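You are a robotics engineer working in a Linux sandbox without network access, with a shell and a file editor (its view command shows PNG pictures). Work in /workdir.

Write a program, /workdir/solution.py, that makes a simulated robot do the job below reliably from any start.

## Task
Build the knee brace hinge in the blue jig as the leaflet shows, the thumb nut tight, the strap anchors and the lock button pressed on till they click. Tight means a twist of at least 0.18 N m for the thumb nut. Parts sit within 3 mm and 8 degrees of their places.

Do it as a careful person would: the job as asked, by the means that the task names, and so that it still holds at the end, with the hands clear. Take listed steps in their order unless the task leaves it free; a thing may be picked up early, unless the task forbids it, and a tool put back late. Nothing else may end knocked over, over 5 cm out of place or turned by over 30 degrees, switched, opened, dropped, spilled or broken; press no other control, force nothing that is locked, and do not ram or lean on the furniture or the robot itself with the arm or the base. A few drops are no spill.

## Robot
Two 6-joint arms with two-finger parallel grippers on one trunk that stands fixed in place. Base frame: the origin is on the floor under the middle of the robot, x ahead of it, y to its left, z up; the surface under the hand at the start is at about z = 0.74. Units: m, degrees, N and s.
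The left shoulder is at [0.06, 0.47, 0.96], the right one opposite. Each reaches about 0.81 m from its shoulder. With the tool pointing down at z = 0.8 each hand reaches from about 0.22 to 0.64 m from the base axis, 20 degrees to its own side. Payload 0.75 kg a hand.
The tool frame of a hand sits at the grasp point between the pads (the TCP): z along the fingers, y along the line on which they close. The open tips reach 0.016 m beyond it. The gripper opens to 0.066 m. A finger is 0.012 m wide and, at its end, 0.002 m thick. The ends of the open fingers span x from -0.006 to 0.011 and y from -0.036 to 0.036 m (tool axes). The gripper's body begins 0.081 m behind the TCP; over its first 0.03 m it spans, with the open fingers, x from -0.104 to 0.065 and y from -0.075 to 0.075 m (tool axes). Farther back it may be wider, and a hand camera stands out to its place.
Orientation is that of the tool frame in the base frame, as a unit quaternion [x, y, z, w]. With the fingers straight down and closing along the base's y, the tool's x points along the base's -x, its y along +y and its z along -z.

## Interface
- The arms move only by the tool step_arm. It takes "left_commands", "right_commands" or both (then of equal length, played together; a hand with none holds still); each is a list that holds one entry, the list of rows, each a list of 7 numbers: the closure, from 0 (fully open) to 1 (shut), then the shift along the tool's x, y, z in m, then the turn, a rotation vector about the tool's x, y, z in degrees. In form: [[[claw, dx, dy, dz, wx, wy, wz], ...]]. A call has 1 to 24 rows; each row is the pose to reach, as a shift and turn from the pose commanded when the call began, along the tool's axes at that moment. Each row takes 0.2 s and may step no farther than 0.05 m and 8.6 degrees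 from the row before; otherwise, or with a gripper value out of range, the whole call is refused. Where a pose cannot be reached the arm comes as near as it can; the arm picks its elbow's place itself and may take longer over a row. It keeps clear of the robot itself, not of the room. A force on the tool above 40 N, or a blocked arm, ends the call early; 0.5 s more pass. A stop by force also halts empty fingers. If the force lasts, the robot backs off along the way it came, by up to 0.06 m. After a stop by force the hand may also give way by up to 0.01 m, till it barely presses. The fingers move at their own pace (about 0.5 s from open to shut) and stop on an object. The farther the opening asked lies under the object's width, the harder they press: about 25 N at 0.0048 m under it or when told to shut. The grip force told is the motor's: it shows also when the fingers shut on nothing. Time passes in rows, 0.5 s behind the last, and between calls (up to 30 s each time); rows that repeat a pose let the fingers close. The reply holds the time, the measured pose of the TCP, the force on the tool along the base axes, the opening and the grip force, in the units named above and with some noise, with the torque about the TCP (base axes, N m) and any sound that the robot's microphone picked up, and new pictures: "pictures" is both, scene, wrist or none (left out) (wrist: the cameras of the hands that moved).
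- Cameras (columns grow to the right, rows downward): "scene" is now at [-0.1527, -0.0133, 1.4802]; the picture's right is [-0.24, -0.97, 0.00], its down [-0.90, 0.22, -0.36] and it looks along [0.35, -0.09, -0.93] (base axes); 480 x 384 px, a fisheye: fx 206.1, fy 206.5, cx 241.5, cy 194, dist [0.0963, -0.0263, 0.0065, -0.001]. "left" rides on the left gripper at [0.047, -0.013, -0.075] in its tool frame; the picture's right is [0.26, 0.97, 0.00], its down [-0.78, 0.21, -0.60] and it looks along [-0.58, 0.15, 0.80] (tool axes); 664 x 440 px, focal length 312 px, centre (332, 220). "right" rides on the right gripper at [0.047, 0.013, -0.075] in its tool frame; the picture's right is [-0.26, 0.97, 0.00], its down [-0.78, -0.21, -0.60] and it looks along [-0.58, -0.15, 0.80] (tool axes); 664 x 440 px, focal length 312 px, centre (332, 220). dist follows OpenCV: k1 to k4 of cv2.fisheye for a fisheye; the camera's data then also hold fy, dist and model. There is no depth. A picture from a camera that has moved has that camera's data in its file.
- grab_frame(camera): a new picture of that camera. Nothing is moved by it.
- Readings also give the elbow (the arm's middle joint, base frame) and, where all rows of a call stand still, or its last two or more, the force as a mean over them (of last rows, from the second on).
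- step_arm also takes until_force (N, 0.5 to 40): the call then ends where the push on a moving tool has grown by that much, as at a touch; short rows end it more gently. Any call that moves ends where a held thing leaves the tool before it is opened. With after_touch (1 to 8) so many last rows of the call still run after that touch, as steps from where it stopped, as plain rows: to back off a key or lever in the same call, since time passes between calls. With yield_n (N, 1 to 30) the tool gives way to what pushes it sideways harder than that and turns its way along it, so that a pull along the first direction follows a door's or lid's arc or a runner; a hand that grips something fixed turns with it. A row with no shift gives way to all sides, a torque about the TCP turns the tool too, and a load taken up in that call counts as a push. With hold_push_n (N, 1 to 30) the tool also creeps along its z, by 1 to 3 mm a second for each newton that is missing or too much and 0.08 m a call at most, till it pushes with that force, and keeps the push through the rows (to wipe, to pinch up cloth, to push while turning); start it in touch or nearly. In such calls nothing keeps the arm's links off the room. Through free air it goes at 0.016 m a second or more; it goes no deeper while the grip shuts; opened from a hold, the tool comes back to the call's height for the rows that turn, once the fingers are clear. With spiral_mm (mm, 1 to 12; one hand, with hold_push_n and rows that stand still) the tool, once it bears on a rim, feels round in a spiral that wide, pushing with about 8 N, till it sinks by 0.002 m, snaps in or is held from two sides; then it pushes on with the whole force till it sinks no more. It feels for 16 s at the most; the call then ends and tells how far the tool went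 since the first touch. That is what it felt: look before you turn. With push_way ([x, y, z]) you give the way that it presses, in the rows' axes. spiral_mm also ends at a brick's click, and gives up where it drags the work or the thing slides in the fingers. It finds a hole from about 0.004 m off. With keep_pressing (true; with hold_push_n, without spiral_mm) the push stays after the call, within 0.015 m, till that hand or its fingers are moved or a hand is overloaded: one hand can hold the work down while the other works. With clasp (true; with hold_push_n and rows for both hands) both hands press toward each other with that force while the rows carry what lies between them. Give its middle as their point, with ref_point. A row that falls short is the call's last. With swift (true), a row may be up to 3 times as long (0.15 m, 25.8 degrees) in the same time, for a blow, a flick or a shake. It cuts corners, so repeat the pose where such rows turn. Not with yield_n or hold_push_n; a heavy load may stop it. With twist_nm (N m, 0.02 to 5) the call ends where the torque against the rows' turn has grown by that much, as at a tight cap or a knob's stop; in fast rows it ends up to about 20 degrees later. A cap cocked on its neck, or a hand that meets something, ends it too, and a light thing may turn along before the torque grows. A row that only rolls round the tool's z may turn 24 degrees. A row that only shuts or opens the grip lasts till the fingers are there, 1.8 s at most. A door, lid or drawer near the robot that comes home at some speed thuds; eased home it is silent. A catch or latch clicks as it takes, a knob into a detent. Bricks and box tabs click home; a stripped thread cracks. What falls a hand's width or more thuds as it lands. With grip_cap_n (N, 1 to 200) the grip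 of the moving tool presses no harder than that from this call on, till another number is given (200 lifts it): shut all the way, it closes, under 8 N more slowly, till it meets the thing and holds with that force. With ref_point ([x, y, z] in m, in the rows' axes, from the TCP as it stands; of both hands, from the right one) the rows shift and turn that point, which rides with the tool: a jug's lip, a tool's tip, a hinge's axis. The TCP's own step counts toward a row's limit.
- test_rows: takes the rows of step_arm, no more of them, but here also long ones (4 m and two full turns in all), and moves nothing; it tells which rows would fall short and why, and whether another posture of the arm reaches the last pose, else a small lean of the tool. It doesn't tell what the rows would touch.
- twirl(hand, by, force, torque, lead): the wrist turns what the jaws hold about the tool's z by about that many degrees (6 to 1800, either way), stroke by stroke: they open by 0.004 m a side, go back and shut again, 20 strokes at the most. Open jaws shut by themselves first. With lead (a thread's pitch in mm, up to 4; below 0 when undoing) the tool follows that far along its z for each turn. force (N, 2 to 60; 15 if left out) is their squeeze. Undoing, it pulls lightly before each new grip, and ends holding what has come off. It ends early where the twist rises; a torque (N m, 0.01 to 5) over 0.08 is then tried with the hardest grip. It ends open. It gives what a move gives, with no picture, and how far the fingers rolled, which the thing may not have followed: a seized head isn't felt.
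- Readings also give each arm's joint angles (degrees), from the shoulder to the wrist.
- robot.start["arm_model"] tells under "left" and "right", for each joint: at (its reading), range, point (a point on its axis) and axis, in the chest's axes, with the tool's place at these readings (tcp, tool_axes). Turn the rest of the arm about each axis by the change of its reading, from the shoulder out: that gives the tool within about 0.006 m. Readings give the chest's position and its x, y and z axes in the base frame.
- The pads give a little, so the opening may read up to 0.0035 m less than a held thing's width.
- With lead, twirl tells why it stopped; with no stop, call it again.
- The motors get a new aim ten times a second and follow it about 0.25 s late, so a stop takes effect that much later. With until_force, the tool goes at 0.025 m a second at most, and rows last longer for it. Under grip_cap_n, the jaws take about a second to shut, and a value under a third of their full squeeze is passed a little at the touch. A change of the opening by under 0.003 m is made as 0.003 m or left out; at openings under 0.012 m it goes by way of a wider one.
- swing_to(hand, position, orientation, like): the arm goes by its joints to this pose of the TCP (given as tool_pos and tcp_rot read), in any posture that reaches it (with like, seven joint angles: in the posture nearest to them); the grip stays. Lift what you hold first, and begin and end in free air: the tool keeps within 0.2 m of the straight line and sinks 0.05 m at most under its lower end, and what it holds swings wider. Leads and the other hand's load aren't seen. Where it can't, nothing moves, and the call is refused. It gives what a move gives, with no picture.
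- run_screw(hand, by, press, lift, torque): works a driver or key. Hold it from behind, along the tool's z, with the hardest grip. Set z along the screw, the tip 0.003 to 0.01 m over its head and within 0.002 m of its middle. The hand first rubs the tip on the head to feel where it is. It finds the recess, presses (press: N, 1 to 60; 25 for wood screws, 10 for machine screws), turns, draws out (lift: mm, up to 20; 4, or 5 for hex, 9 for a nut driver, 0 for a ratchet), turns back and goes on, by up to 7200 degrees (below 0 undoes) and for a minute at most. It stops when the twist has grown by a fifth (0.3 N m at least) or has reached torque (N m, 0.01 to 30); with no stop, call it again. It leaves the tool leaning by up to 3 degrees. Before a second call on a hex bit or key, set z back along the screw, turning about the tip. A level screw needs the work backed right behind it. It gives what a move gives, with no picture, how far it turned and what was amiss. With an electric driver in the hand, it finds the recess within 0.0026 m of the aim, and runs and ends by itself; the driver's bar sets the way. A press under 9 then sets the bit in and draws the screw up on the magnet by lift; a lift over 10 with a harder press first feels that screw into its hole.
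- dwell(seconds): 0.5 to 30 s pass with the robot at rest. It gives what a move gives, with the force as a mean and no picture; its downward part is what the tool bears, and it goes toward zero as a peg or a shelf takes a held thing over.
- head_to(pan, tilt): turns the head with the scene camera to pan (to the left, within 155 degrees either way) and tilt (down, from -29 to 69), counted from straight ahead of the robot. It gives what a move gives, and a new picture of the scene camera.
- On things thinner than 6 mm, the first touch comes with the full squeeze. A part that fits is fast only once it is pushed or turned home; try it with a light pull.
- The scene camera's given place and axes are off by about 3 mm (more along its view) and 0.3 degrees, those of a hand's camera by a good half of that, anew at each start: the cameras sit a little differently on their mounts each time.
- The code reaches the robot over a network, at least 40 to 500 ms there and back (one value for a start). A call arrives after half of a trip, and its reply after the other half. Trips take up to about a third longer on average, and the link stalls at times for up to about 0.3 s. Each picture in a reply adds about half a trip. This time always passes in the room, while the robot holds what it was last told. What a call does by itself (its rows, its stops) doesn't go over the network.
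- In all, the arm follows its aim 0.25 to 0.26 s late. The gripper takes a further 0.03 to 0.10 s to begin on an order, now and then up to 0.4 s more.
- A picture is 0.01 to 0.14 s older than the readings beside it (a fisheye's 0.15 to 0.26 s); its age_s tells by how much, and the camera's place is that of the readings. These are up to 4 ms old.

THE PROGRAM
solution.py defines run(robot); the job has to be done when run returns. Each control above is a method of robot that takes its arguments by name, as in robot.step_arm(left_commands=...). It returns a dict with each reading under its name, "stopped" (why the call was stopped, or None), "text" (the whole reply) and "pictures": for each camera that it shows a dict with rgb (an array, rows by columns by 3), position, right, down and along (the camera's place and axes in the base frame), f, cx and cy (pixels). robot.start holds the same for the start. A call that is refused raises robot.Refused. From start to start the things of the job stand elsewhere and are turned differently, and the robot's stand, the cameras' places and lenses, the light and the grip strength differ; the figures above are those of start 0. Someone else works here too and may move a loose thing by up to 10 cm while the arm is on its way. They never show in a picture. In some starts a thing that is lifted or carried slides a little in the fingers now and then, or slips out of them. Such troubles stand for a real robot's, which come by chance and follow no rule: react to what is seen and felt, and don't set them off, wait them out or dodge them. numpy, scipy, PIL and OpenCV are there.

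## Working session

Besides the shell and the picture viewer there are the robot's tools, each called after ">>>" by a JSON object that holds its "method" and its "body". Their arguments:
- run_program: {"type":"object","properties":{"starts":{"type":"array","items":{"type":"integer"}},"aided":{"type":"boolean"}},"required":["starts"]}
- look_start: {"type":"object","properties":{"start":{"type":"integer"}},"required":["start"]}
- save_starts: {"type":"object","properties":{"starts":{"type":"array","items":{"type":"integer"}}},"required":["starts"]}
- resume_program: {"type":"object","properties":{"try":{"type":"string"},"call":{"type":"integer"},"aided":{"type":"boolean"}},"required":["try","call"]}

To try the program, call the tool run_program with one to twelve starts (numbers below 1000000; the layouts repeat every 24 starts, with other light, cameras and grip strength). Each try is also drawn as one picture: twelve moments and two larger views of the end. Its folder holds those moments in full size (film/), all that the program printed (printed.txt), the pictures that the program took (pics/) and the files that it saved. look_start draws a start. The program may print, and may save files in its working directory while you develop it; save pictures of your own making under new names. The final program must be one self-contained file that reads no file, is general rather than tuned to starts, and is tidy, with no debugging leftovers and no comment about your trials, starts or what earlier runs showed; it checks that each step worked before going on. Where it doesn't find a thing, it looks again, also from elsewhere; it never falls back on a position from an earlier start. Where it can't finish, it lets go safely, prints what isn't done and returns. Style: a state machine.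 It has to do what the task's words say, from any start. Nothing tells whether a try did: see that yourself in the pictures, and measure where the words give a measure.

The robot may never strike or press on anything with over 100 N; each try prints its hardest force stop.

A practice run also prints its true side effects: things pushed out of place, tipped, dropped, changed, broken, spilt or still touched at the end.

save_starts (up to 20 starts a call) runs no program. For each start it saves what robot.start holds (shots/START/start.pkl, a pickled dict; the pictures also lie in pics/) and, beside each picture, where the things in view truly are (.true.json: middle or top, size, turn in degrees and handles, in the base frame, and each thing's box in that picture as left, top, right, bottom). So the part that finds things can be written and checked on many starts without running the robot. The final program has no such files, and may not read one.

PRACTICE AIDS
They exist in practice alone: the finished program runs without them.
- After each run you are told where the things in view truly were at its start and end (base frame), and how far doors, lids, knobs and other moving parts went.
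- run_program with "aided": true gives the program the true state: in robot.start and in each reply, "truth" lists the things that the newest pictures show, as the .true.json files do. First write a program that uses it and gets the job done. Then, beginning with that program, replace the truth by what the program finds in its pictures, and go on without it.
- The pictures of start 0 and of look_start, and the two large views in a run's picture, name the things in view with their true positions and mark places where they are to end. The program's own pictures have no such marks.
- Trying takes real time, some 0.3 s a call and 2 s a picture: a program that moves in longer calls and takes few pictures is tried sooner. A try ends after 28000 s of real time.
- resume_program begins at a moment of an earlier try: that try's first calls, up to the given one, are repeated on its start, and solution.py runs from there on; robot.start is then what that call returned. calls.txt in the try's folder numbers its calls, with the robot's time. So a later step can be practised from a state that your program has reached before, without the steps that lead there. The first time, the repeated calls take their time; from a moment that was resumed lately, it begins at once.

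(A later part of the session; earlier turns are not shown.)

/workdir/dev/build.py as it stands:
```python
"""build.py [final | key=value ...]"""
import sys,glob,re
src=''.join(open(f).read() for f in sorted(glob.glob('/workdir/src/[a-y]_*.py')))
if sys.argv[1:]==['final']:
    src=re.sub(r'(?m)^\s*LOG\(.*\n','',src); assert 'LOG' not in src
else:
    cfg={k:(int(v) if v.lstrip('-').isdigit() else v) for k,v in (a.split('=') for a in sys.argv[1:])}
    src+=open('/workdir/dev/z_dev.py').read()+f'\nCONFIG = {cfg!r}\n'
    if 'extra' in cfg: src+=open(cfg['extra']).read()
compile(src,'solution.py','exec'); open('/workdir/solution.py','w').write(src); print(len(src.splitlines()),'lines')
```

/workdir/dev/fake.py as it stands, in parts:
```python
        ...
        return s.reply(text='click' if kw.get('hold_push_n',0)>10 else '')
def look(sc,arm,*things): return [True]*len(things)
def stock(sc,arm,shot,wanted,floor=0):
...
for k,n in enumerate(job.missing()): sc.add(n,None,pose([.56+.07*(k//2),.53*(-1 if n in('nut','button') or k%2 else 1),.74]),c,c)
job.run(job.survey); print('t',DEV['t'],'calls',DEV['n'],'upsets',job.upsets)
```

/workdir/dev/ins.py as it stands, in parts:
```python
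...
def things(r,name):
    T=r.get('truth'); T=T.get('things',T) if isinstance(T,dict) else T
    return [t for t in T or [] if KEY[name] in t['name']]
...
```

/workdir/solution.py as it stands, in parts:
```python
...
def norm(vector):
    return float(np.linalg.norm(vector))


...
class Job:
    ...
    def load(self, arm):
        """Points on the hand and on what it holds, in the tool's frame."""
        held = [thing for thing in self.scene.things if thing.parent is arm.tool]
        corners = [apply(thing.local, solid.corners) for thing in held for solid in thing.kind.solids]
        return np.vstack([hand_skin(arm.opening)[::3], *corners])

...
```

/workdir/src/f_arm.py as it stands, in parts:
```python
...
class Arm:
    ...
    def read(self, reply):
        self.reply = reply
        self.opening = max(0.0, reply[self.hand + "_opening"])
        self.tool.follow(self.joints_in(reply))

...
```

```bash
cd /workdir; grep -n "== reach_nut" -A12 /tmp/fk/log.txt | cut -c1-150 | head -16; sed 's|^job.run(job.survey)|_r=Job.reach_nut\ndef reach_nut(s):\n    r=_r(s); I=s.robot.robot; h=s.stroke.arm.hand; I.cmd[h]=raised(I.cmd[h],-.010); return r\nJob.reach_nut=reach_nut\n_w=Job.screw\ndef screw(s):\n    I=s.robot.robot; h=s.stroke.arm.hand\n    if s.strokes==3: I.cmd[h]=raised(I.cmd[h],-.010)\n    return _w(s)\nJob.screw=screw\njob.run(job.survey)|' dev/fake.py > /tmp/fake2.py; python3 /tmp/fake2.py 3 0; grep "== reach_nut" -A34 /tmp/fk/log.txt | cut -c1-120; python3 - <<'E'
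s=open('/workdir/dev/fake.py').read().replace("return [True]*len(things)","return [not(len(things)==2 and things[0].name=='green pin')]*len(things)")
open('/tmp/fake3.py','w').write(s)
E
python3 /tmp/fake3.py 3 0
```

```text
333:[285  522.3] == reach_nut step 14
334-[285  522.3] stroke left 72
335-[288  534.2]   at nut: miss [ 0.  -0.   0.1] [-0. -0.  0.] F [0. 0. 0.] open 48.0
336-[288  534.2] == line_up step 14
337-[290  538.0]   lined up: miss [ 0.1 -0.1  0. ] [-0. -0. -0.] F [0. 0. 0.] open 48.0
338-[290  538.0] == screw step 14
339-[291  540.1]   turned 1/2 twist 0.00: miss [-0.  0.  0.] [-0.  0.  0.] F [0. 0. 0.] open 35.0
340-[292  542.0]   turned 2/2 twist 0.00: miss [ 0.  0. -0.] [ 0. -0.  0.] F [0. 0. 0.] open 35.0
341-[293  545.1]   stroke 1 turned 72 tight False height -0.6: miss [ 0.1 -0.   0.6] [-0. -0. -0.] F [0. 0. 0.] open 48.0
342-[293  545.1] == screw step 14
343-[294  547.2]   turned 1/2 twist 0.00: miss [-0.  0.  0.] [-0.  0.  0.] F [0. 0. 0.] open 35.0
344-[295  549.1]   turned 2/2 twist 0.00: miss [ 0.  0. -0.] [ 0. -0.  0.] F [0. 0. 0.] open 35.0
345-[296  552.2]   stroke 2 turned 72 tight False height -1.2: miss [ 0.  -0.   0.6] [-0. -0. -0.] F [0. 0. 0.] open 48.0
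--
365:[311  584.7] == reach_nut step 14
366-[311  584.7] stroke left 72
The hinge is built.
t 791.1999999999998 calls 422 upsets 0
[244  448.2] == reach_nut step 14
[244  448.2] stroke left 72
[247  460.1]   at nut: miss [ 0.1 -0.1  0. ] [-0. -0. -0.] F [0. 0. 0.] open 48.0
[247  460.1] == line_up step 14
[248  462.0]     heal left [ -0.   0. -10.   0.   0.   0.]
[249  463.9]   lined up: miss [ 0. -0. -0.] [-0. -0. -0.] F [0. 0. 0.] open 48.0
[249  463.9] == screw step 14
[250  466.0]   turned 1/2 twist 0.00: miss [-0. -0. -0.] [-0.  0.  0.] F [0. 0. 0.] open 35.0
[251  467.9]   turned 2/2 twist 0.00: miss [0. 0. 0.] [-0. -0.  0.] F [0. 0. 0.] open 35.0
[252  471.0]   stroke 1 turned 72 tight False height -0.6: miss [0.1 0.  0.6] [-0. -0. -0.] F [0. 0. 0.] open 48.0
[252  471.0] == screw step 14
[253  473.1]   turned 1/2 twist 0.00: miss [-0.1 -0.  -0. ] [0. 0. 0.] F [0. 0. 0.] open 35.0
[254  475.0]   turned 2/2 twist 0.00: miss [-0.  0.  0.] [ 0. -0.  0.] F [0. 0. 0.] open 35.0
[255  478.1]   stroke 2 turned 72 tight False height -1.2: miss [ 0.1 -0.   0.5] [-0. -0. -0.] F [0. 0. 0.] open 48.0
[255  478.1] == screw step 14
[256  480.2]   turned 1/2 twist 0.00: miss [-0. -0. -0.] [ 0.  0. -0.] F [0. 0. 0.] open 35.0
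[257  482.1]   turned 2/2 twist 0.00: miss [-0.   0.1 -0. ] [0. 0. 0.] F [0. 0. 0.] open 35.0
[258  485.2]   stroke 3 turned 72 tight False height -1.8: miss [-0.  -0.   0.6] [-0. -0. -0.] F [0. 0. 0.] open 48.0
[258  485.2] == screw step 14
[259  487.3]   turned 1/2 twist 0.00: miss [ -0.5  -0.  -10. ] [-0.  0. -0.] F [0. 0. 0.] open 35.0
[260  489.2]   turned 2/2 twist 0.00: miss [ -0.2  -0.2 -10. ] [ 0. -0. -0.] F [0. 0. 0.] open 35.0
[261  492.3]     heal left [  0.  -0. -10.  -0.  -0.  -0.]
[261  492.3]   stroke 4 turned 72 tight False height -2.4: miss [-0.2  0.1 -9.3] [-0. -0.  0.] F [0. 0. 0.] open 48.0
[261  492.3] == line_up step 14
[263  496.1]   lined up: miss [-0. -0. -0.] [-0. -0. -0.] F [0. 0. 0.] open 48.0
[263  496.1] == screw step 14
[264  498.2]   turned 1/2 twist 0.00: miss [ 0. -0. -0.] [ 0.  0. -0.] F [0. 0. 0.] open 35.0
[265  500.1]   turned 2/2 twist 0.00: miss [-0.  0.  0.] [-0. -0.  0.] F [0. 0. 0.] open 35.0
[266  503.2]   stroke 5 turned 72 tight False height -3.0: miss [-0.  -0.   0.5] [-0. -0.  0.] F [0. 0. 0.] open 48.0
[266  503.2] == screw step 14
[267  505.3]   turned 1/2 twist 0.00: miss [-0.  0. -0.] [-0.  0.  0.] F [0. 0. 0.] open 35.0
[268  507.2]   turned 2/2 twist 0.00: miss [-0.  0.  0.] [ 0. -0.  0.] F [0. 0. 0.] open 35.0
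[269  510.3]   stroke 6 turned 72 tight False height -3.6: miss [-0.  -0.1  0.6] [ 0. -0. -0.] F [0. 0. 0.] open 48.0
[269  510.3] == screw step 14
[270  512.4]   turned 1/2 twist 0.00: miss [-0.1  0.  -0. ] [-0.  0.  0.] F [0. 0. 0.] open 35.0
Not done: green pin, red pin, nut, button, anchor, anchor, anchor, anchor
t 495.3999999999999 calls 242 upsets 0
```

```bash
cd /workdir; sed -i "s/things\[0\].name=='green pin'/things[1].name=='red pin' and things[0].name=='green pin'/" /tmp/fake3.py; python3 /tmp/fake3.py 3 0; grep "==" /tmp/fk/log.txt | tail -4; python3 dev/build.py final; python3 -m pyflakes solution.py 2>/dev/null | head -5; cp solution.py /tmp/final_031.py; rm -rf /tmp/src_031; cp -r src /tmp/src_031; diff /tmp/final_030.py solution.py | grep -c '^[<>]'; awk 'length>140' solution.py | wc -l
```

```text
Not done: plate, green pin, red pin, nut, button, anchor, anchor, anchor, anchor
t 592.1000000000003 calls 299 upsets 0
[291  554.9] == check_plate step 14
[298  587.4] == give_up step 11
[298  587.4] == withdraw step 11
[299  592.1] == report step 11
2195 lines
42
0
```

>>> {"method": "run_program", "body": {"starts": [44,66,62,67,48,49,51,53,55,56,57,59]}}

```text
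start 44: the program ran to its end; ended at 1439 s after 822 calls; force stops 0; side effects: none; picture: runs/031_start44/film.png
truly, at the start (base frame, m): round knee pad middle [0.695, 0.356, 0.745], turned -72.0 degrees; hinge hub middle [0.682, 0.462, 0.763], turned -99.0 degrees; nylon washer middle [0.478, 0.019, 0.759], turned -88.0 degrees; long thigh bar middle [0.472, 0.188, 0.764], turned -88.0 degrees; nylon washer middle [0.421, 0.017, 0.759], turned -88.0 degrees; short calf bar middle [0.417, 0.194, 0.76], turned -88.0 degrees; nylon washer middle [0.481, -0.041, 0.759], turned -88.0 degrees; angle plate middle [0.46, -0.162, 0.762], turned -88.0 degrees; green stop pin middle [0.424, -0.044, 0.765], turned -88.0 degrees; red stop pin middle [0.425, -0.086, 0.765], turned -88.0 degrees; padded cuff middle [0.431, 0.36, 0.753], turned -86.0 degrees; padded cuff middle [0.493, 0.534, 0.753], turned -97.0 degrees; padded cuff middle [0.461, -0.263, 0.753], turned -94.0 degrees; padded cuff middle [0.412, -0.355, 0.753], turned -95.0 degrees; thumb nut middle [0.713, -0.25, 0.752], turned -103.0 degrees; lock button middle [0.776, -0.354, 0.747], turned -100.0 degrees
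truly, at the end (base frame, m): round knee pad middle [0.592, 0.059, 0.757], turned -69.0 degrees; hinge hub middle [0.601, 0.06, 0.786], turned -91.0 degrees; nylon washer middle [0.592, 0.06, 0.777], turned -108.0 degrees; long thigh bar middle [0.592, 0.164, 0.778], turned -90.0 degrees; short calf bar middle [0.592, -0.033, 0.78], turned -90.0 degrees; angle plate middle [0.6, 0.06, 0.789], turned -91.0 degrees; padded cuff middle [0.592, 0.255, 0.772], turned -90.0 degrees; padded cuff middle [0.592, 0.165, 0.772], turned -91.0 degrees; padded cuff middle [0.592, -0.114, 0.779], turned -90.0 degrees; padded cuff middle [0.593, -0.034, 0.779], turned 90.0 degrees; thumb nut middle [0.593, 0.06, 0.805], turned -126.0 degrees; lock button middle [0.592, 0.115, 0.779], turned 89.0 degrees; strap anchor middle [0.592, 0.165, 0.779], turned -90.0 degrees; strap anchor middle [0.592, 0.255, 0.779], turned -89.0 degrees; strap anchor middle [0.593, -0.034, 0.786], turned -90.0 degrees; strap anchor middle [0.592, -0.114, 0.786], turned -89.0 degrees
The hinge is built.

start 66: the program ran to its end; ended at 1351 s after 847 calls; force stops 0; side effects: none; picture: runs/031_start66/film.png
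truly, at the start (base frame, m): round knee pad middle [0.667, 0.329, 0.745], turned -90.0 degrees; hinge hub middle [0.695, 0.446, 0.763], turned -68.0 degrees; nylon washer middle [0.482, -0.013, 0.759], turned -90.0 degrees; long thigh bar middle [0.483, 0.156, 0.764], turned -90.0 degrees; nylon washer middle [0.425, -0.013, 0.759], turned -90.0 degrees; short calf bar middle [0.428, 0.164, 0.76], turned -90.0 degrees; nylon washer middle [0.482, -0.073, 0.759], turned -90.0 degrees; angle plate middle [0.456, -0.193, 0.762], turned -90.0 degrees; green stop pin middle [0.425, -0.074, 0.765], turned -90.0 degrees; red stop pin middle [0.425, -0.116, 0.765], turned -90.0 degrees; padded cuff middle [0.407, 0.341, 0.753], turned -84.0 degrees; padded cuff middle [0.433, 0.469, 0.753], turned -104.0 degrees; padded cuff middle [0.445, -0.317, 0.753], turned -83.0 degrees; padded cuff middle [0.455, -0.441, 0.753], turned -83.0 degrees; thumb nut middle [0.773, -0.303, 0.752], turned -104.0 degrees; lock button middle [0.628, -0.323, 0.747], turned -104.0 degrees
truly, at the end (base frame, m): round knee pad middle [0.593, 0.009, 0.757], turned -51.0 degrees; hinge hub middle [0.601, 0.01, 0.786], turned -91.0 degrees; nylon washer middle [0.593, 0.01, 0.777], turned -70.0 degrees; long thigh bar middle [0.592, 0.114, 0.778], turned -90.0 degrees; short calf bar middle [0.592, -0.083, 0.78], turned -90.0 degrees; angle plate middle [0.6, 0.01, 0.789], turned -91.0 degrees; padded cuff middle [0.592, 0.114, 0.772], turned 90.0 degrees; padded cuff middle [0.592, 0.205, 0.772], turned -90.0 degrees; padded cuff middle [0.592, -0.165, 0.779], turned -90.0 degrees; padded cuff middle [0.593, -0.085, 0.779], turned -90.0 degrees; thumb nut middle [0.593, 0.01, 0.805],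 turned -134.0 degrees; lock button middle [0.592, 0.065, 0.779], turned 90.0 degrees; strap anchor middle [0.592, 0.114, 0.779], turned -91.0 degrees; strap anchor middle [0.592, 0.205, 0.779], turned -90.0 degrees; strap anchor middle [0.593, -0.085, 0.786], turned -90.0 degrees; strap anchor middle [0.592, -0.165, 0.786], turned -92.0 degrees
The hinge is built.

start 62: the program ran to its end; ended at 1648 s after 953 calls; force stops 0; side effects: none; picture: runs/031_start62/film.png
truly, at the start (base frame, m): round knee pad middle [0.688, 0.297, 0.745], turned -89.0 degrees; hinge hub middle [0.77, 0.399, 0.763], turned -76.0 degrees; nylon washer middle [0.455, -0.014, 0.759], turned -95.0 degrees; long thigh bar middle [0.47, 0.154, 0.764], turned -95.0 degrees; nylon washer middle [0.398, -0.009, 0.759], turned -95.0 degrees; short calf bar middle [0.416, 0.167, 0.76], turned -95.0 degrees; nylon washer middle [0.449, -0.074, 0.759], turned -95.0 degrees; angle plate middle [0.412, -0.191, 0.762], turned -95.0 degrees; green stop pin middle [0.392, -0.069, 0.765], turned -95.0 degrees; red stop pin middle [0.388, -0.111, 0.765], turned -95.0 degrees; padded cuff middle [0.449, 0.331, 0.753], turned -94.0 degrees; padded cuff middle [0.421, 0.444, 0.753], turned -87.0 degrees; padded cuff middle [0.43, -0.308, 0.753], turned -79.0 degrees; padded cuff middle [0.439, -0.41, 0.753], turned -105.0 degrees; thumb nut middle [0.638, -0.274, 0.752], turned -118.0 degrees; lock button middle [0.706, -0.348, 0.747], turned -78.0 degrees
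truly, at the end (base frame, m): round knee pad middle [0.592, 0.008, 0.757], turned -107.0 degrees; hinge hub middle [0.6, 0.01, 0.786], turned -92.0 degrees; nylon washer middle [0.592, 0.011, 0.777], turned -105.0 degrees; long thigh bar middle [0.592, 0.114, 0.778], turned -90.0 degrees; short calf bar middle [0.592, -0.083, 0.78], turned -90.0 degrees; angle plate middle [0.599, 0.01, 0.789], turned -92.0 degrees; padded cuff middle [0.593, 0.115, 0.772], turned -90.0 degrees; padded cuff middle [0.593, 0.205, 0.772], turned -90.0 degrees; padded cuff middle [0.593, -0.085, 0.779], turned -90.0 degrees; padded cuff middle [0.592, -0.165, 0.779], turned -90.0 degrees; lock button middle [0.592, 0.065, 0.779], turned -89.0 degrees; strap anchor middle [0.593, 0.205, 0.779], turned -92.0 degrees; strap anchor middle [0.593, 0.115, 0.779], turned -91.0 degrees; strap anchor middle [0.593, -0.085, 0.786], turned -89.0 degrees; strap anchor middle [0.592, -0.165, 0.786], turned -90.0 degrees
The hinge is built.

start 67: the program ran to its end; ended at 1374 s after 798 calls; force stops 0; side effects: none; picture: runs/031_start67/film.png
truly, at the start (base frame, m): round knee pad middle [0.692, 0.334, 0.745], turned -64.0 degrees; hinge hub middle [0.789, 0.343, 0.763], turned -105.0 degrees; nylon washer middle [0.475, -0.024, 0.759], turned -87.0 degrees; long thigh bar middle [0.468, 0.145, 0.764], turned -87.0 degrees; nylon washer middle [0.418, -0.027, 0.759], turned -87.0 degrees; short calf bar middle [0.412, 0.15, 0.76], turned -87.0 degrees; nylon washer middle [0.478, -0.084, 0.759], turned -87.0 degrees; angle plate middle [0.458, -0.205, 0.762], turned -87.0 degrees; green stop pin middle [0.421, -0.088, 0.765], turned -87.0 degrees; red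 stop pin middle [0.423, -0.13, 0.765], turned -87.0 degrees; padded cuff middle [0.413, 0.31, 0.753], turned -91.0 degrees; padded cuff middle [0.422, 0.4, 0.753], turned -64.0 degrees; padded cuff middle [0.44, -0.312, 0.753], turned -96.0 degrees; padded cuff middle [0.458, -0.416, 0.753], turned -86.0 degrees; thumb nut middle [0.564, -0.248, 0.752], turned -98.0 degrees; strap anchor middle [0.566, 0.363, 0.747], turned -110.0 degrees
truly, at the end (base frame, m): round knee pad middle [0.592, 0.009, 0.757], turned -97.0 degrees; hinge hub middle [0.6, 0.01, 0.786], turned -92.0 degrees; nylon washer middle [0.592, 0.011, 0.777], turned -108.0 degrees; long thigh bar middle [0.592, 0.115, 0.778], turned -90.0 degrees; short calf bar middle [0.593, -0.082, 0.78], turned -90.0 degrees; angle plate middle [0.599, 0.011, 0.789], turned -92.0 degrees; padded cuff middle [0.592, 0.205, 0.772], turned -90.0 degrees; padded cuff middle [0.593, 0.115, 0.772], turned -90.0 degrees; padded cuff middle [0.593, -0.085, 0.779], turned 90.0 degrees; padded cuff middle [0.593, -0.165, 0.779], turned -90.0 degrees; thumb nut middle [0.592, 0.011, 0.805], turned 170.0 degrees; lock button middle [0.592, 0.066, 0.779], turned 89.0 degrees; strap anchor middle [0.592, 0.205, 0.779], turned -90.0 degrees; strap anchor middle [0.593, 0.115, 0.779], turned -91.0 degrees; strap anchor middle [0.593, -0.085, 0.786], turned -90.0 degrees; strap anchor middle [0.593, -0.165, 0.786], turned -89.0 degrees
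The hinge is built.

start 48: the program ran to its end; ended at 1265 s after 845 calls; force stops 0; side effects: none; picture: runs/031_start48/film.png
truly, at the start (base frame, m): round knee pad middle [0.657, 0.335, 0.745], turned -87.0 degrees; hinge hub middle [0.684, 0.426, 0.763], turned -90.0 degrees; nylon washer middle [0.445, -0.022, 0.759], turned -93.0 degrees; long thigh bar middle [0.455, 0.146, 0.764], turned -93.0 degrees; nylon washer middle [0.388, -0.019, 0.759], turned -93.0 degrees; short calf bar middle [0.4, 0.157, 0.76], turned -93.0 degrees; nylon washer middle [0.442, -0.082, 0.759], turned -93.0 degrees; angle plate middle [0.41, -0.201, 0.762], turned -93.0 degrees; green stop pin middle [0.385, -0.08, 0.765], turned -93.0 degrees; red stop pin middle [0.383, -0.122, 0.765], turned -93.0 degrees; padded cuff middle [0.406, 0.331, 0.753], turned -112.0 degrees; padded cuff middle [0.417, 0.427, 0.753], turned -110.0 degrees; padded cuff middle [0.462, -0.322, 0.753], turned -86.0 degrees; padded cuff middle [0.509, -0.472, 0.753], turned -72.0 degrees; thumb nut middle [0.656, -0.277, 0.752], turned -113.0 degrees; lock button middle [0.771, -0.35, 0.747], turned -117.0 degrees
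truly, at the end (base frame, m): round knee pad middle [0.593, 0.01, 0.757], turned -30.0 degrees; hinge hub middle [0.6, 0.011, 0.786], turned -92.0 degrees; nylon washer middle [0.592, 0.011, 0.777], turned -107.0 degrees; long thigh bar middle [0.592, 0.115, 0.778], turned -90.0 degrees; short calf bar middle [0.592, -0.082, 0.78], turned -90.0 degrees; angle plate middle [0.599, 0.011, 0.789], turned -92.0 degrees; padded cuff middle [0.592, 0.115, 0.772], turned -90.0 degrees; padded cuff middle [0.592, 0.205, 0.772], turned -90.0 degrees; padded cuff middle [0.592, -0.165, 0.779], turned -90.0 degrees; padded cuff middle [0.593, -0.084, 0.779], turned -90.0 degrees; thumb nut middle [0.592, 0.011, 0.805], turned -101.0 degrees; lock button middle [0.592, 0.066, 0.779], turned 90.0 degrees; strap anchor middle [0.592, 0.115, 0.779], turned -89.0 degrees; strap anchor middle [0.592, 0.205, 0.779], turned -89.0 degrees; strap anchor middle [0.593, -0.084, 0.786], turned -90.0 degrees; strap anchor middle [0.592, -0.165, 0.786], turned -90.0 degrees
The hinge is built.

start 49: the program ran to its end; ended at 1363 s after 830 calls; force stops 0; side effects: none; picture: runs/031_start49/film.png
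truly, at the start (base frame, m): round knee pad middle [0.74, 0.311, 0.745], turned -93.0 degrees; hinge hub middle [0.752, 0.438, 0.763], turned -98.0 degrees; nylon washer middle [0.436, -0.013, 0.759], turned -91.0 degrees; long thigh bar middle [0.439, 0.156, 0.764], turned -91.0 degrees; nylon washer middle [0.379, -0.012, 0.759], turned -91.0 degrees; short calf bar middle [0.384, 0.165, 0.76], turned -91.0 degrees; nylon washer middle [0.435, -0.073, 0.759], turned -91.0 degrees; angle plate middle [0.408, -0.193, 0.762], turned -91.0 degrees; green stop pin middle [0.378, -0.073, 0.765], turned -91.0 degrees; red stop pin middle [0.377, -0.115, 0.765], turned -91.0 degrees; padded cuff middle [0.441, 0.34, 0.753], turned -92.0 degrees; padded cuff middle [0.46, 0.477, 0.753], turned -93.0 degrees; padded cuff middle [0.43, -0.288, 0.753], turned -93.0 degrees; padded cuff middle [0.448, -0.414, 0.753], turned -83.0 degrees; thumb nut middle [0.658, -0.316, 0.752], turned -128.0 degrees; strap anchor middle [0.582, 0.363, 0.747], turned -102.0 degrees
truly, at the end (base frame, m): round knee pad middle [0.592, 0.009, 0.757], turned -117.0 degrees; hinge hub middle [0.6, 0.01, 0.786], turned -92.0 degrees; nylon washer middle [0.592, 0.01, 0.777], turned -52.0 degrees; long thigh bar middle [0.592, 0.114, 0.778], turned -90.0 degrees; short calf bar middle [0.592, -0.082, 0.78], turned -90.0 degrees; angle plate middle [0.599, 0.01, 0.789], turned -92.0 degrees; padded cuff middle [0.592, 0.205, 0.772], turned -90.0 degrees; padded cuff middle [0.592, 0.115, 0.772], turned -90.0 degrees; padded cuff middle [0.593, -0.085, 0.779], turned 90.0 degrees; padded cuff middle [0.593, -0.165, 0.779], turned -90.0 degrees; lock button middle [0.592, 0.065, 0.779],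 turned 92.0 degrees; strap anchor middle [0.592, 0.115, 0.779], turned -90.0 degrees; strap anchor middle [0.592, 0.205, 0.779], turned -89.0 degrees; strap anchor middle [0.593, -0.085, 0.786], turned -90.0 degrees; strap anchor middle [0.593, -0.165, 0.786], turned -90.0 degrees
The hinge is built.

start 51: the program ran to its end; ended at 1519 s after 863 calls; force stops 0; side effects: none; picture: runs/031_start51/film.png
truly, at the start (base frame, m): round knee pad middle [0.646, 0.34, 0.745], turned -89.0 degrees; hinge hub middle [0.699, 0.43, 0.763], turned -84.0 degrees; nylon washer middle [0.454, -0.035, 0.759], turned -94.0 degrees; long thigh bar middle [0.467, 0.134, 0.764], turned -94.0 degrees; nylon washer middle [0.398, -0.03, 0.759], turned -94.0 degrees; short calf bar middle [0.413, 0.146, 0.76], turned -94.0 degrees; nylon washer middle [0.45, -0.095, 0.759], turned -94.0 degrees; angle plate middle [0.415, -0.212, 0.762], turned -94.0 degrees; green stop pin middle [0.393, -0.091, 0.765], turned -94.0 degrees; red stop pin middle [0.39, -0.133, 0.765], turned -94.0 degrees; padded cuff middle [0.441, 0.339, 0.753], turned -90.0 degrees; padded cuff middle [0.399, 0.458, 0.753], turned -93.0 degrees; padded cuff middle [0.452, -0.327, 0.753], turned -83.0 degrees; padded cuff middle [0.458, -0.454, 0.753], turned -69.0 degrees; thumb nut middle [0.628, -0.289, 0.752], turned -53.0 degrees; lock button middle [0.665, -0.355, 0.747], turned -51.0 degrees
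truly, at the end (base frame, m): round knee pad middle [0.592, 0.01, 0.757], turned -150.0 degrees; hinge hub middle [0.6, 0.01, 0.786], turned -90.0 degrees; nylon washer middle [0.592, 0.01, 0.777], turned -107.0 degrees; long thigh bar middle [0.592, 0.114, 0.778], turned -90.0 degrees; short calf bar middle [0.593, -0.083, 0.78], turned -90.0 degrees; angle plate middle [0.6, 0.01, 0.789], turned -91.0 degrees; padded cuff middle [0.592, 0.205, 0.772], turned -90.0 degrees; padded cuff middle [0.593, 0.115, 0.772], turned -90.0 degrees; padded cuff middle [0.592, -0.165, 0.779], turned -90.0 degrees; padded cuff middle [0.593, -0.084, 0.779], turned -90.0 degrees; thumb nut middle [0.593, 0.01, 0.805], turned -127.0 degrees; lock button middle [0.592, 0.065, 0.779], turned 88.0 degrees; strap anchor middle [0.592, 0.205, 0.779], turned -90.0 degrees; strap anchor middle [0.593, 0.115, 0.779], turned -90.0 degrees; strap anchor middle [0.593, -0.084, 0.786], turned -89.0 degrees; strap anchor middle [0.592, -0.165, 0.786], turned -89.0 degrees
The hinge is built.

start 53: the program ran to its end; ended at 1551 s after 893 calls; force stops 0; side effects: none; picture: runs/031_start53/film.png
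truly, at the start (base frame, m): round knee pad middle [0.701, 0.246, 0.745], turned -93.0 degrees; hinge hub middle [0.774, 0.366, 0.763], turned -57.0 degrees; nylon washer middle [0.476, -0.019, 0.759], turned -88.0 degrees; long thigh bar middle [0.47, 0.15, 0.764], turned -88.0 degrees; nylon washer middle [0.419, -0.021, 0.759], turned -88.0 degrees; short calf bar middle [0.415, 0.156, 0.76], turned -88.0 degrees; nylon washer middle [0.478, -0.079, 0.759], turned -88.0 degrees; angle plate middle [0.456, -0.2, 0.762], turned -88.0 degrees; green stop pin middle [0.421, -0.082, 0.765], turned -88.0 degrees; red stop pin middle [0.422, -0.124, 0.765], turned -88.0 degrees; padded cuff middle [0.424, 0.331, 0.753], turned -86.0 degrees; padded cuff middle [0.414, 0.404, 0.753], turned -94.0 degrees; padded cuff middle [0.448, -0.303, 0.753], turned -76.0 degrees; padded cuff middle [0.452, -0.418, 0.753], turned -62.0 degrees; thumb nut middle [0.643, -0.269, 0.752], turned -101.0 degrees; lock button middle [0.768, -0.341, 0.747], turned -81.0 degrees
truly, at the end (base frame, m): round knee pad middle [0.591, 0.009, 0.757], turned -111.0 degrees; hinge hub middle [0.601, 0.01, 0.786], turned -90.0 degrees; nylon washer middle [0.593, 0.01, 0.777], turned -108.0 degrees; long thigh bar middle [0.592, 0.114, 0.778], turned -89.0 degrees; short calf bar middle [0.592, -0.083, 0.78], turned -90.0 degrees; angle plate middle [0.6, 0.01, 0.789], turned -90.0 degrees; padded cuff middle [0.593, 0.114, 0.772], turned -90.0 degrees; padded cuff middle [0.592, 0.204, 0.772], turned -90.0 degrees; padded cuff middle [0.592, -0.165, 0.779], turned -90.0 degrees; padded cuff middle [0.593, -0.085, 0.779], turned -90.0 degrees; thumb nut middle [0.593, 0.01, 0.805], turned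 -141.0 degrees; lock button middle [0.593, 0.065, 0.779], turned 89.0 degrees; strap anchor middle [0.592, 0.204, 0.779], turned -89.0 degrees; strap anchor middle [0.593, 0.114, 0.779], turned -89.0 degrees; strap anchor middle [0.593, -0.085, 0.786], turned -91.0 degrees; strap anchor middle [0.592, -0.165, 0.786], turned -89.0 degrees
The hinge is built.

start 55: the program ran to its end; ended at 1644 s after 915 calls; force stops 0; side effects: none; picture: runs/031_start55/film.png
truly, at the start (base frame, m): round knee pad middle [0.653, 0.318, 0.745], turned -81.0 degrees; hinge hub middle [0.785, 0.383, 0.763], turned -62.0 degrees; nylon washer middle [0.435, -0.029, 0.759], turned -89.0 degrees; long thigh bar middle [0.431, 0.14, 0.764], turned -89.0 degrees; nylon washer middle [0.378, -0.03, 0.759], turned -89.0 degrees; short calf bar middle [0.376, 0.147, 0.76], turned -89.0 degrees; nylon washer middle [0.436, -0.089, 0.759], turned -89.0 degrees; angle plate middle [0.413, -0.209, 0.762], turned -89.0 degrees; green stop pin middle [0.379, -0.091, 0.765], turned -89.0 degrees; red stop pin middle [0.38, -0.133, 0.765], turned -89.0 degrees; padded cuff middle [0.433, 0.317, 0.753], turned -89.0 degrees; padded cuff middle [0.456, 0.392, 0.753], turned -84.0 degrees; padded cuff middle [0.398, -0.327, 0.753], turned -82.0 degrees; padded cuff middle [0.445, -0.442, 0.753], turned -90.0 degrees; thumb nut middle [0.764, -0.292, 0.752], turned -62.0 degrees; strap anchor middle [0.527, 0.298, 0.747], turned -71.0 degrees
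truly, at the end (base frame, m): round knee pad middle [0.592, 0.009, 0.757], turned -10.0 degrees; hinge hub middle [0.6, 0.01, 0.786], turned -91.0 degrees; nylon washer middle [0.592, 0.01, 0.777], turned -43.0 degrees; long thigh bar middle [0.592, 0.114, 0.778], turned -90.0 degrees; short calf bar middle [0.592, -0.083, 0.78], turned -90.0 degrees; angle plate middle [0.599, 0.01, 0.789], turned -91.0 degrees; padded cuff middle [0.592, 0.115, 0.772], turned 90.0 degrees; padded cuff middle [0.592, 0.204, 0.772], turned -89.0 degrees; padded cuff middle [0.591, -0.165, 0.779], turned -90.0 degrees; padded cuff middle [0.593, -0.085, 0.779], turned -90.0 degrees; thumb nut middle [0.593, 0.01, 0.805], turned -73.0 degrees; lock button middle [0.592, 0.065, 0.779], turned 88.0 degrees; strap anchor middle [0.592, 0.115, 0.779], turned -89.0 degrees; strap anchor middle [0.592, 0.204, 0.779], turned -90.0 degrees; strap anchor middle [0.593, -0.085, 0.786], turned -90.0 degrees; strap anchor middle [0.591, -0.165, 0.786], turned -90.0 degrees
The hinge is built.

start 56: the program ran to its end; ended at 1360 s after 822 calls; force stops 0; side effects: none; picture: runs/031_start56/film.png
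truly, at the start (base frame, m): round knee pad middle [0.688, 0.314, 0.745], turned -125.0 degrees; hinge hub middle [0.696, 0.433, 0.763], turned -81.0 degrees; nylon washer middle [0.472, -0.032, 0.759], turned -90.0 degrees; long thigh bar middle [0.473, 0.137, 0.764], turned -90.0 degrees; nylon washer middle [0.415, -0.031, 0.759], turned -90.0 degrees; short calf bar middle [0.418, 0.146, 0.76], turned -90.0 degrees; nylon washer middle [0.472, -0.092, 0.759], turned -90.0 degrees; angle plate middle [0.446, -0.212, 0.762], turned -90.0 degrees; green stop pin middle [0.415, -0.092, 0.765], turned -90.0 degrees; red stop pin middle [0.415, -0.134, 0.765], turned -90.0 degrees; padded cuff middle [0.399, 0.308, 0.753], turned -88.0 degrees; padded cuff middle [0.411, 0.415, 0.753], turned -73.0 degrees; padded cuff middle [0.406, -0.309, 0.753], turned -96.0 degrees; padded cuff middle [0.448, -0.433, 0.753], turned -68.0 degrees; thumb nut middle [0.566, -0.257, 0.752], turned -89.0 degrees; lock button middle [0.699, -0.406, 0.747], turned -70.0 degrees
truly, at the end (base frame, m): round knee pad middle [0.591, 0.01, 0.757], turned -87.0 degrees; hinge hub middle [0.6, 0.01, 0.786], turned -92.0 degrees; nylon washer middle [0.592, 0.01, 0.777], turned -108.0 degrees; long thigh bar middle [0.592, 0.114, 0.778], turned -90.0 degrees; short calf bar middle [0.593, -0.082, 0.78], turned -90.0 degrees; angle plate middle [0.6, 0.011, 0.789], turned -91.0 degrees; padded cuff middle [0.592, 0.115, 0.772], turned 90.0 degrees; padded cuff middle [0.592, 0.204, 0.772], turned -90.0 degrees; padded cuff middle [0.593, -0.085, 0.779], turned 90.0 degrees; padded cuff middle [0.592, -0.165, 0.779], turned -90.0 degrees; thumb nut middle [0.592, 0.011, 0.805], turned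 -173.0 degrees; lock button middle [0.592, 0.065, 0.779], turned 91.0 degrees; strap anchor middle [0.592, 0.115, 0.779], turned -90.0 degrees; strap anchor middle [0.592, 0.204, 0.779], turned -90.0 degrees; strap anchor middle [0.593, -0.085, 0.786], turned -91.0 degrees; strap anchor middle [0.592, -0.165, 0.786], turned -90.0 degrees
The hinge is built.

start 57: the program ran to its end; ended at 1494 s after 956 calls; force stops 0; side effects: none; picture: runs/031_start57/film.png
truly, at the start (base frame, m): round knee pad middle [0.715, 0.298, 0.745], turned -75.0 degrees; hinge hub middle [0.738, 0.427, 0.763], turned -95.0 degrees; long thigh bar middle [0.474, 0.136, 0.764], turned -89.0 degrees; nylon washer middle [0.419, -0.033, 0.759], turned -89.0 degrees; short calf bar middle [0.419, 0.144, 0.76], turned -89.0 degrees; nylon washer middle [0.477, -0.093, 0.759], turned -89.0 degrees; angle plate middle [0.453, -0.213, 0.762], turned -89.0 degrees; green stop pin middle [0.42, -0.094, 0.765], turned -89.0 degrees; red stop pin middle [0.421, -0.136, 0.765], turned -89.0 degrees; padded cuff middle [0.435, 0.317, 0.753], turned -83.0 degrees; padded cuff middle [0.433, 0.448, 0.753], turned -79.0 degrees; padded cuff middle [0.457, -0.318, 0.753], turned -75.0 degrees; padded cuff middle [0.43, -0.427, 0.753], turned -70.0 degrees; thumb nut middle [0.743, -0.287, 0.752], turned -114.0 degrees; lock button middle [0.711, -0.402, 0.747], turned -96.0 degrees; strap anchor middle [0.571, 0.322, 0.747], turned -107.0 degrees
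truly, at the end (base frame, m): round knee pad middle [0.593, 0.009, 0.757], turned -33.0 degrees; hinge hub middle [0.6, 0.01, 0.786], turned -92.0 degrees; nylon washer middle [0.592, 0.01, 0.777], turned -51.0 degrees; long thigh bar middle [0.591, 0.114, 0.778], turned -90.0 degrees; short calf bar middle [0.592, -0.082, 0.78], turned -90.0 degrees; angle plate middle [0.599, 0.011, 0.789], turned -91.0 degrees; padded cuff middle [0.592, 0.115, 0.772], turned -90.0 degrees; padded cuff middle [0.591, 0.204, 0.772], turned -90.0 degrees; padded cuff middle [0.593, -0.085, 0.779], turned -90.0 degrees; padded cuff middle [0.593, -0.165, 0.779], turned -90.0 degrees; thumb nut middle [0.592, 0.011, 0.805], turned -128.0 degrees; lock button middle [0.592, 0.065, 0.779], turned 92.0 degrees; strap anchor middle [0.591, 0.204, 0.779], turned -89.0 degrees; strap anchor middle [0.592, 0.115, 0.779], turned -90.0 degrees; strap anchor middle [0.593, -0.085, 0.786], turned -89.0 degrees; strap anchor middle [0.593, -0.165, 0.786], turned -89.0 degrees
The hinge is built.

start 59: the program ran to its end; ended at 1081 s after 617 calls; force stops 0; side effects: none; picture: runs/031_start59/film.png
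truly, at the start (base frame, m): round knee pad middle [0.735, 0.375, 0.745], turned -111.0 degrees; hinge hub middle [0.738, 0.467, 0.763], turned -98.0 degrees; nylon washer middle [0.451, 0.013, 0.759], turned -92.0 degrees; long thigh bar middle [0.456, 0.182, 0.764], turned -92.0 degrees; nylon washer middle [0.394, 0.015, 0.759], turned -92.0 degrees; short calf bar middle [0.401, 0.192, 0.76], turned -92.0 degrees; nylon washer middle [0.449, -0.047, 0.759], turned -92.0 degrees; angle plate middle [0.419, -0.166, 0.762], turned -92.0 degrees; green stop pin middle [0.392, -0.046, 0.765], turned -92.0 degrees; red stop pin middle [0.39, -0.088, 0.765], turned -92.0 degrees; padded cuff middle [0.398, 0.37, 0.753], turned -94.0 degrees; padded cuff middle [0.452, 0.474, 0.753], turned -75.0 degrees; padded cuff middle [0.41, -0.279, 0.753], turned -92.0 degrees; padded cuff middle [0.431, -0.399, 0.753], turned -114.0 degrees; thumb nut middle [0.689, -0.208, 0.752], turned -66.0 degrees; strap anchor middle [0.561, 0.412, 0.747], turned -80.0 degrees
truly, at the end (base frame, m): round knee pad middle [0.592, 0.059, 0.757], turned -100.0 degrees; hinge hub middle [0.601, 0.06, 0.786], turned -91.0 degrees; long thigh bar middle [0.592, 0.164, 0.778], turned -89.0 degrees; short calf bar middle [0.593, -0.033, 0.78], turned -90.0 degrees; angle plate middle [0.6, 0.06, 0.789], turned -91.0 degrees; green stop pin middle [0.573, 0.071, 0.786], turned -82.0 degrees; red stop pin middle [0.573, 0.05, 0.786], turned -110.0 degrees; padded cuff middle [0.591, 0.255, 0.772], turned -90.0 degrees; padded cuff middle [0.592, 0.165, 0.772], turned -90.0 degrees; padded cuff middle [0.593, -0.114, 0.779], turned -90.0 degrees; padded cuff middle [0.592, -0.035, 0.779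], turned 90.0 degrees; thumb nut middle [0.593, 0.06, 0.805], turned -100.0 degrees; lock button middle [0.592, 0.114, 0.781], turned 90.0 degrees; strap anchor middle [0.561, 0.412, 0.747], turned -80.0 degrees; strap anchor middle [0.594, 0.501, 0.747], turned -95.0 degrees; strap anchor middle [0.67, -0.302, 0.747], turned -83.0 degrees
Not done: button, anchor, anchor, anchor, anchor
```

```bash
cd /workdir; cmp solution.py /tmp/final_031.py && echo same
tail -42 runs/031_start59/calls.txt | tr '\n' ';'; echo; python3 - <<'E'
import json,glob,os,numpy as np
for s in (44,66,62,67,48,49,51,53,55,56,57,59):
    run=f'031_start{s}'
    fs=sorted(glob.glob(f'runs/{run}/pics/*.png'),key=lambda f:int(os.path.basename(f).split('_')[0]))
    J=[json.load(open(f[:-4]+'.json')) for f in fs]; P=np.array([j['position'] for j in J])
    k=next(k for k in range(len(fs)-8) if np.linalg.norm(P[k:k+8]-P[k+2],axis=1).max()<0.012)
    e=next(i for i in range(k+3,len(fs)) if np.linalg.norm(P[i]-P[k+2])>0.015)
    print(run,'pics',len(fs),'before',k,'strokes',e-k,'after',len(fs)-e, os.path.basename(fs[e-1]), 'dz first', ((P[k:k+4,2]-P[k+4,2])*1e3).round(1))
    if s==59: print(' '.join(f"{os.path.basename(f)[:-4].replace('_left','L').replace('_right','R')}({p[0]*100:.1f},{p[1]*100:.1f},{p[2]*100:.1f})" for f,p in zip(fs[e:],P[e:])))
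E
```

```text
same
576 1005.2 s step_arm;577 1006.4 s step_arm;578 1007.3 s step_arm;579 1009.1 s step_arm;580 1010.9 s step_arm;581 1016.1 s step_arm;582 1021.5 s step_arm;583 1021.7 s grab_frame;584 1024.3 s step_arm;585 1024.6 s grab_frame;586 1026.0 s step_arm;587 1027.1 s step_arm;588 1028.2 s step_arm;589 1028.5 s grab_frame;590 1030.0 s step_arm;591 1031.8 s step_arm;592 1037.4 s step_arm;593 1043.0 s step_arm;594 1044.0 s step_arm;595 1044.2 s grab_frame;596 1047.0 s step_arm;597 1047.2 s grab_frame;598 1048.6 s step_arm;599 1049.8 s step_arm;600 1050.9 s step_arm;601 1052.3 s step_arm;602 1054.1 s step_arm;603 1059.8 s step_arm;604 1061.5 s step_arm;605 1061.8 s grab_frame;606 1064.4 s step_arm;607 1064.7 s grab_frame;608 1066.1 s step_arm;609 1067.2 s step_arm;610 1068.2 s step_arm;611 1069.6 s step_arm;612 1069.8 s grab_frame;613 1071.4 s step_arm;614 1073.0 s step_arm;615 1075.5 s step_arm;616 1075.8 s grab_frame;617 1080.9 s step_arm;
031_start44 pics 193 before 114 strokes 27 after 52 636_left.png dz first [1.3 0.7 0.7 0.5]
031_start66 pics 199 before 117 strokes 35 after 47 663_left.png dz first [0.  0.5 0.3 0.8]
031_start62 pics 229 before 143 strokes 39 after 47 785_left.png dz first [ 0.   0.4  0.5 -0.2]
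031_start67 pics 198 before 115 strokes 38 after 45 650_left.png dz first [0.8 0.4 1.7 0.5]
031_start48 pics 202 before 111 strokes 38 after 53 644_left.png dz first [1.3 0.9 1.3 1. ]
031_start49 pics 197 before 120 strokes 34 after 43 691_left.png dz first [1.  0.8 0.6 0.5]
031_start51 pics 206 before 121 strokes 38 after 47 701_left.png dz first [0.4 1.4 1.2 0.8]
031_start53 pics 207 before 127 strokes 34 after 46 730_left.png dz first [0.2 0.1 0.1 0.4]
031_start55 pics 209 before 121 strokes 34 after 54 702_left.png dz first [0.  0.4 1.2 1.1]
031_start56 pics 195 before 112 strokes 35 after 48 654_left.png dz first [-0.8 -0.1 -0.5 -0.1]
031_start57 pics 235 before 137 strokes 35 after 63 733_left.png dz first [-0.6  0.   1.5  1.4]
031_start59 pics 158 before 119 strokes 28 after 11 623_left.png dz first [0.8 1.2 0.4 0.9]
626R(54.3,-40.6,87.0) 628R(57.5,-39.1,82.6) 637R(38.3,-4.3,84.9) 639R(39.0,-1.8,83.4) 643R(39.3,-1.7,82.3) 649L(44.5,16.3,87.5) 651L(43.3,13.2,83.4) 659L(49.4,11.2,87.9) 661L(52.4,10.8,86.6) 666L(52.0,10.7,84.7) 671L(48.2,10.9,88.3)
```

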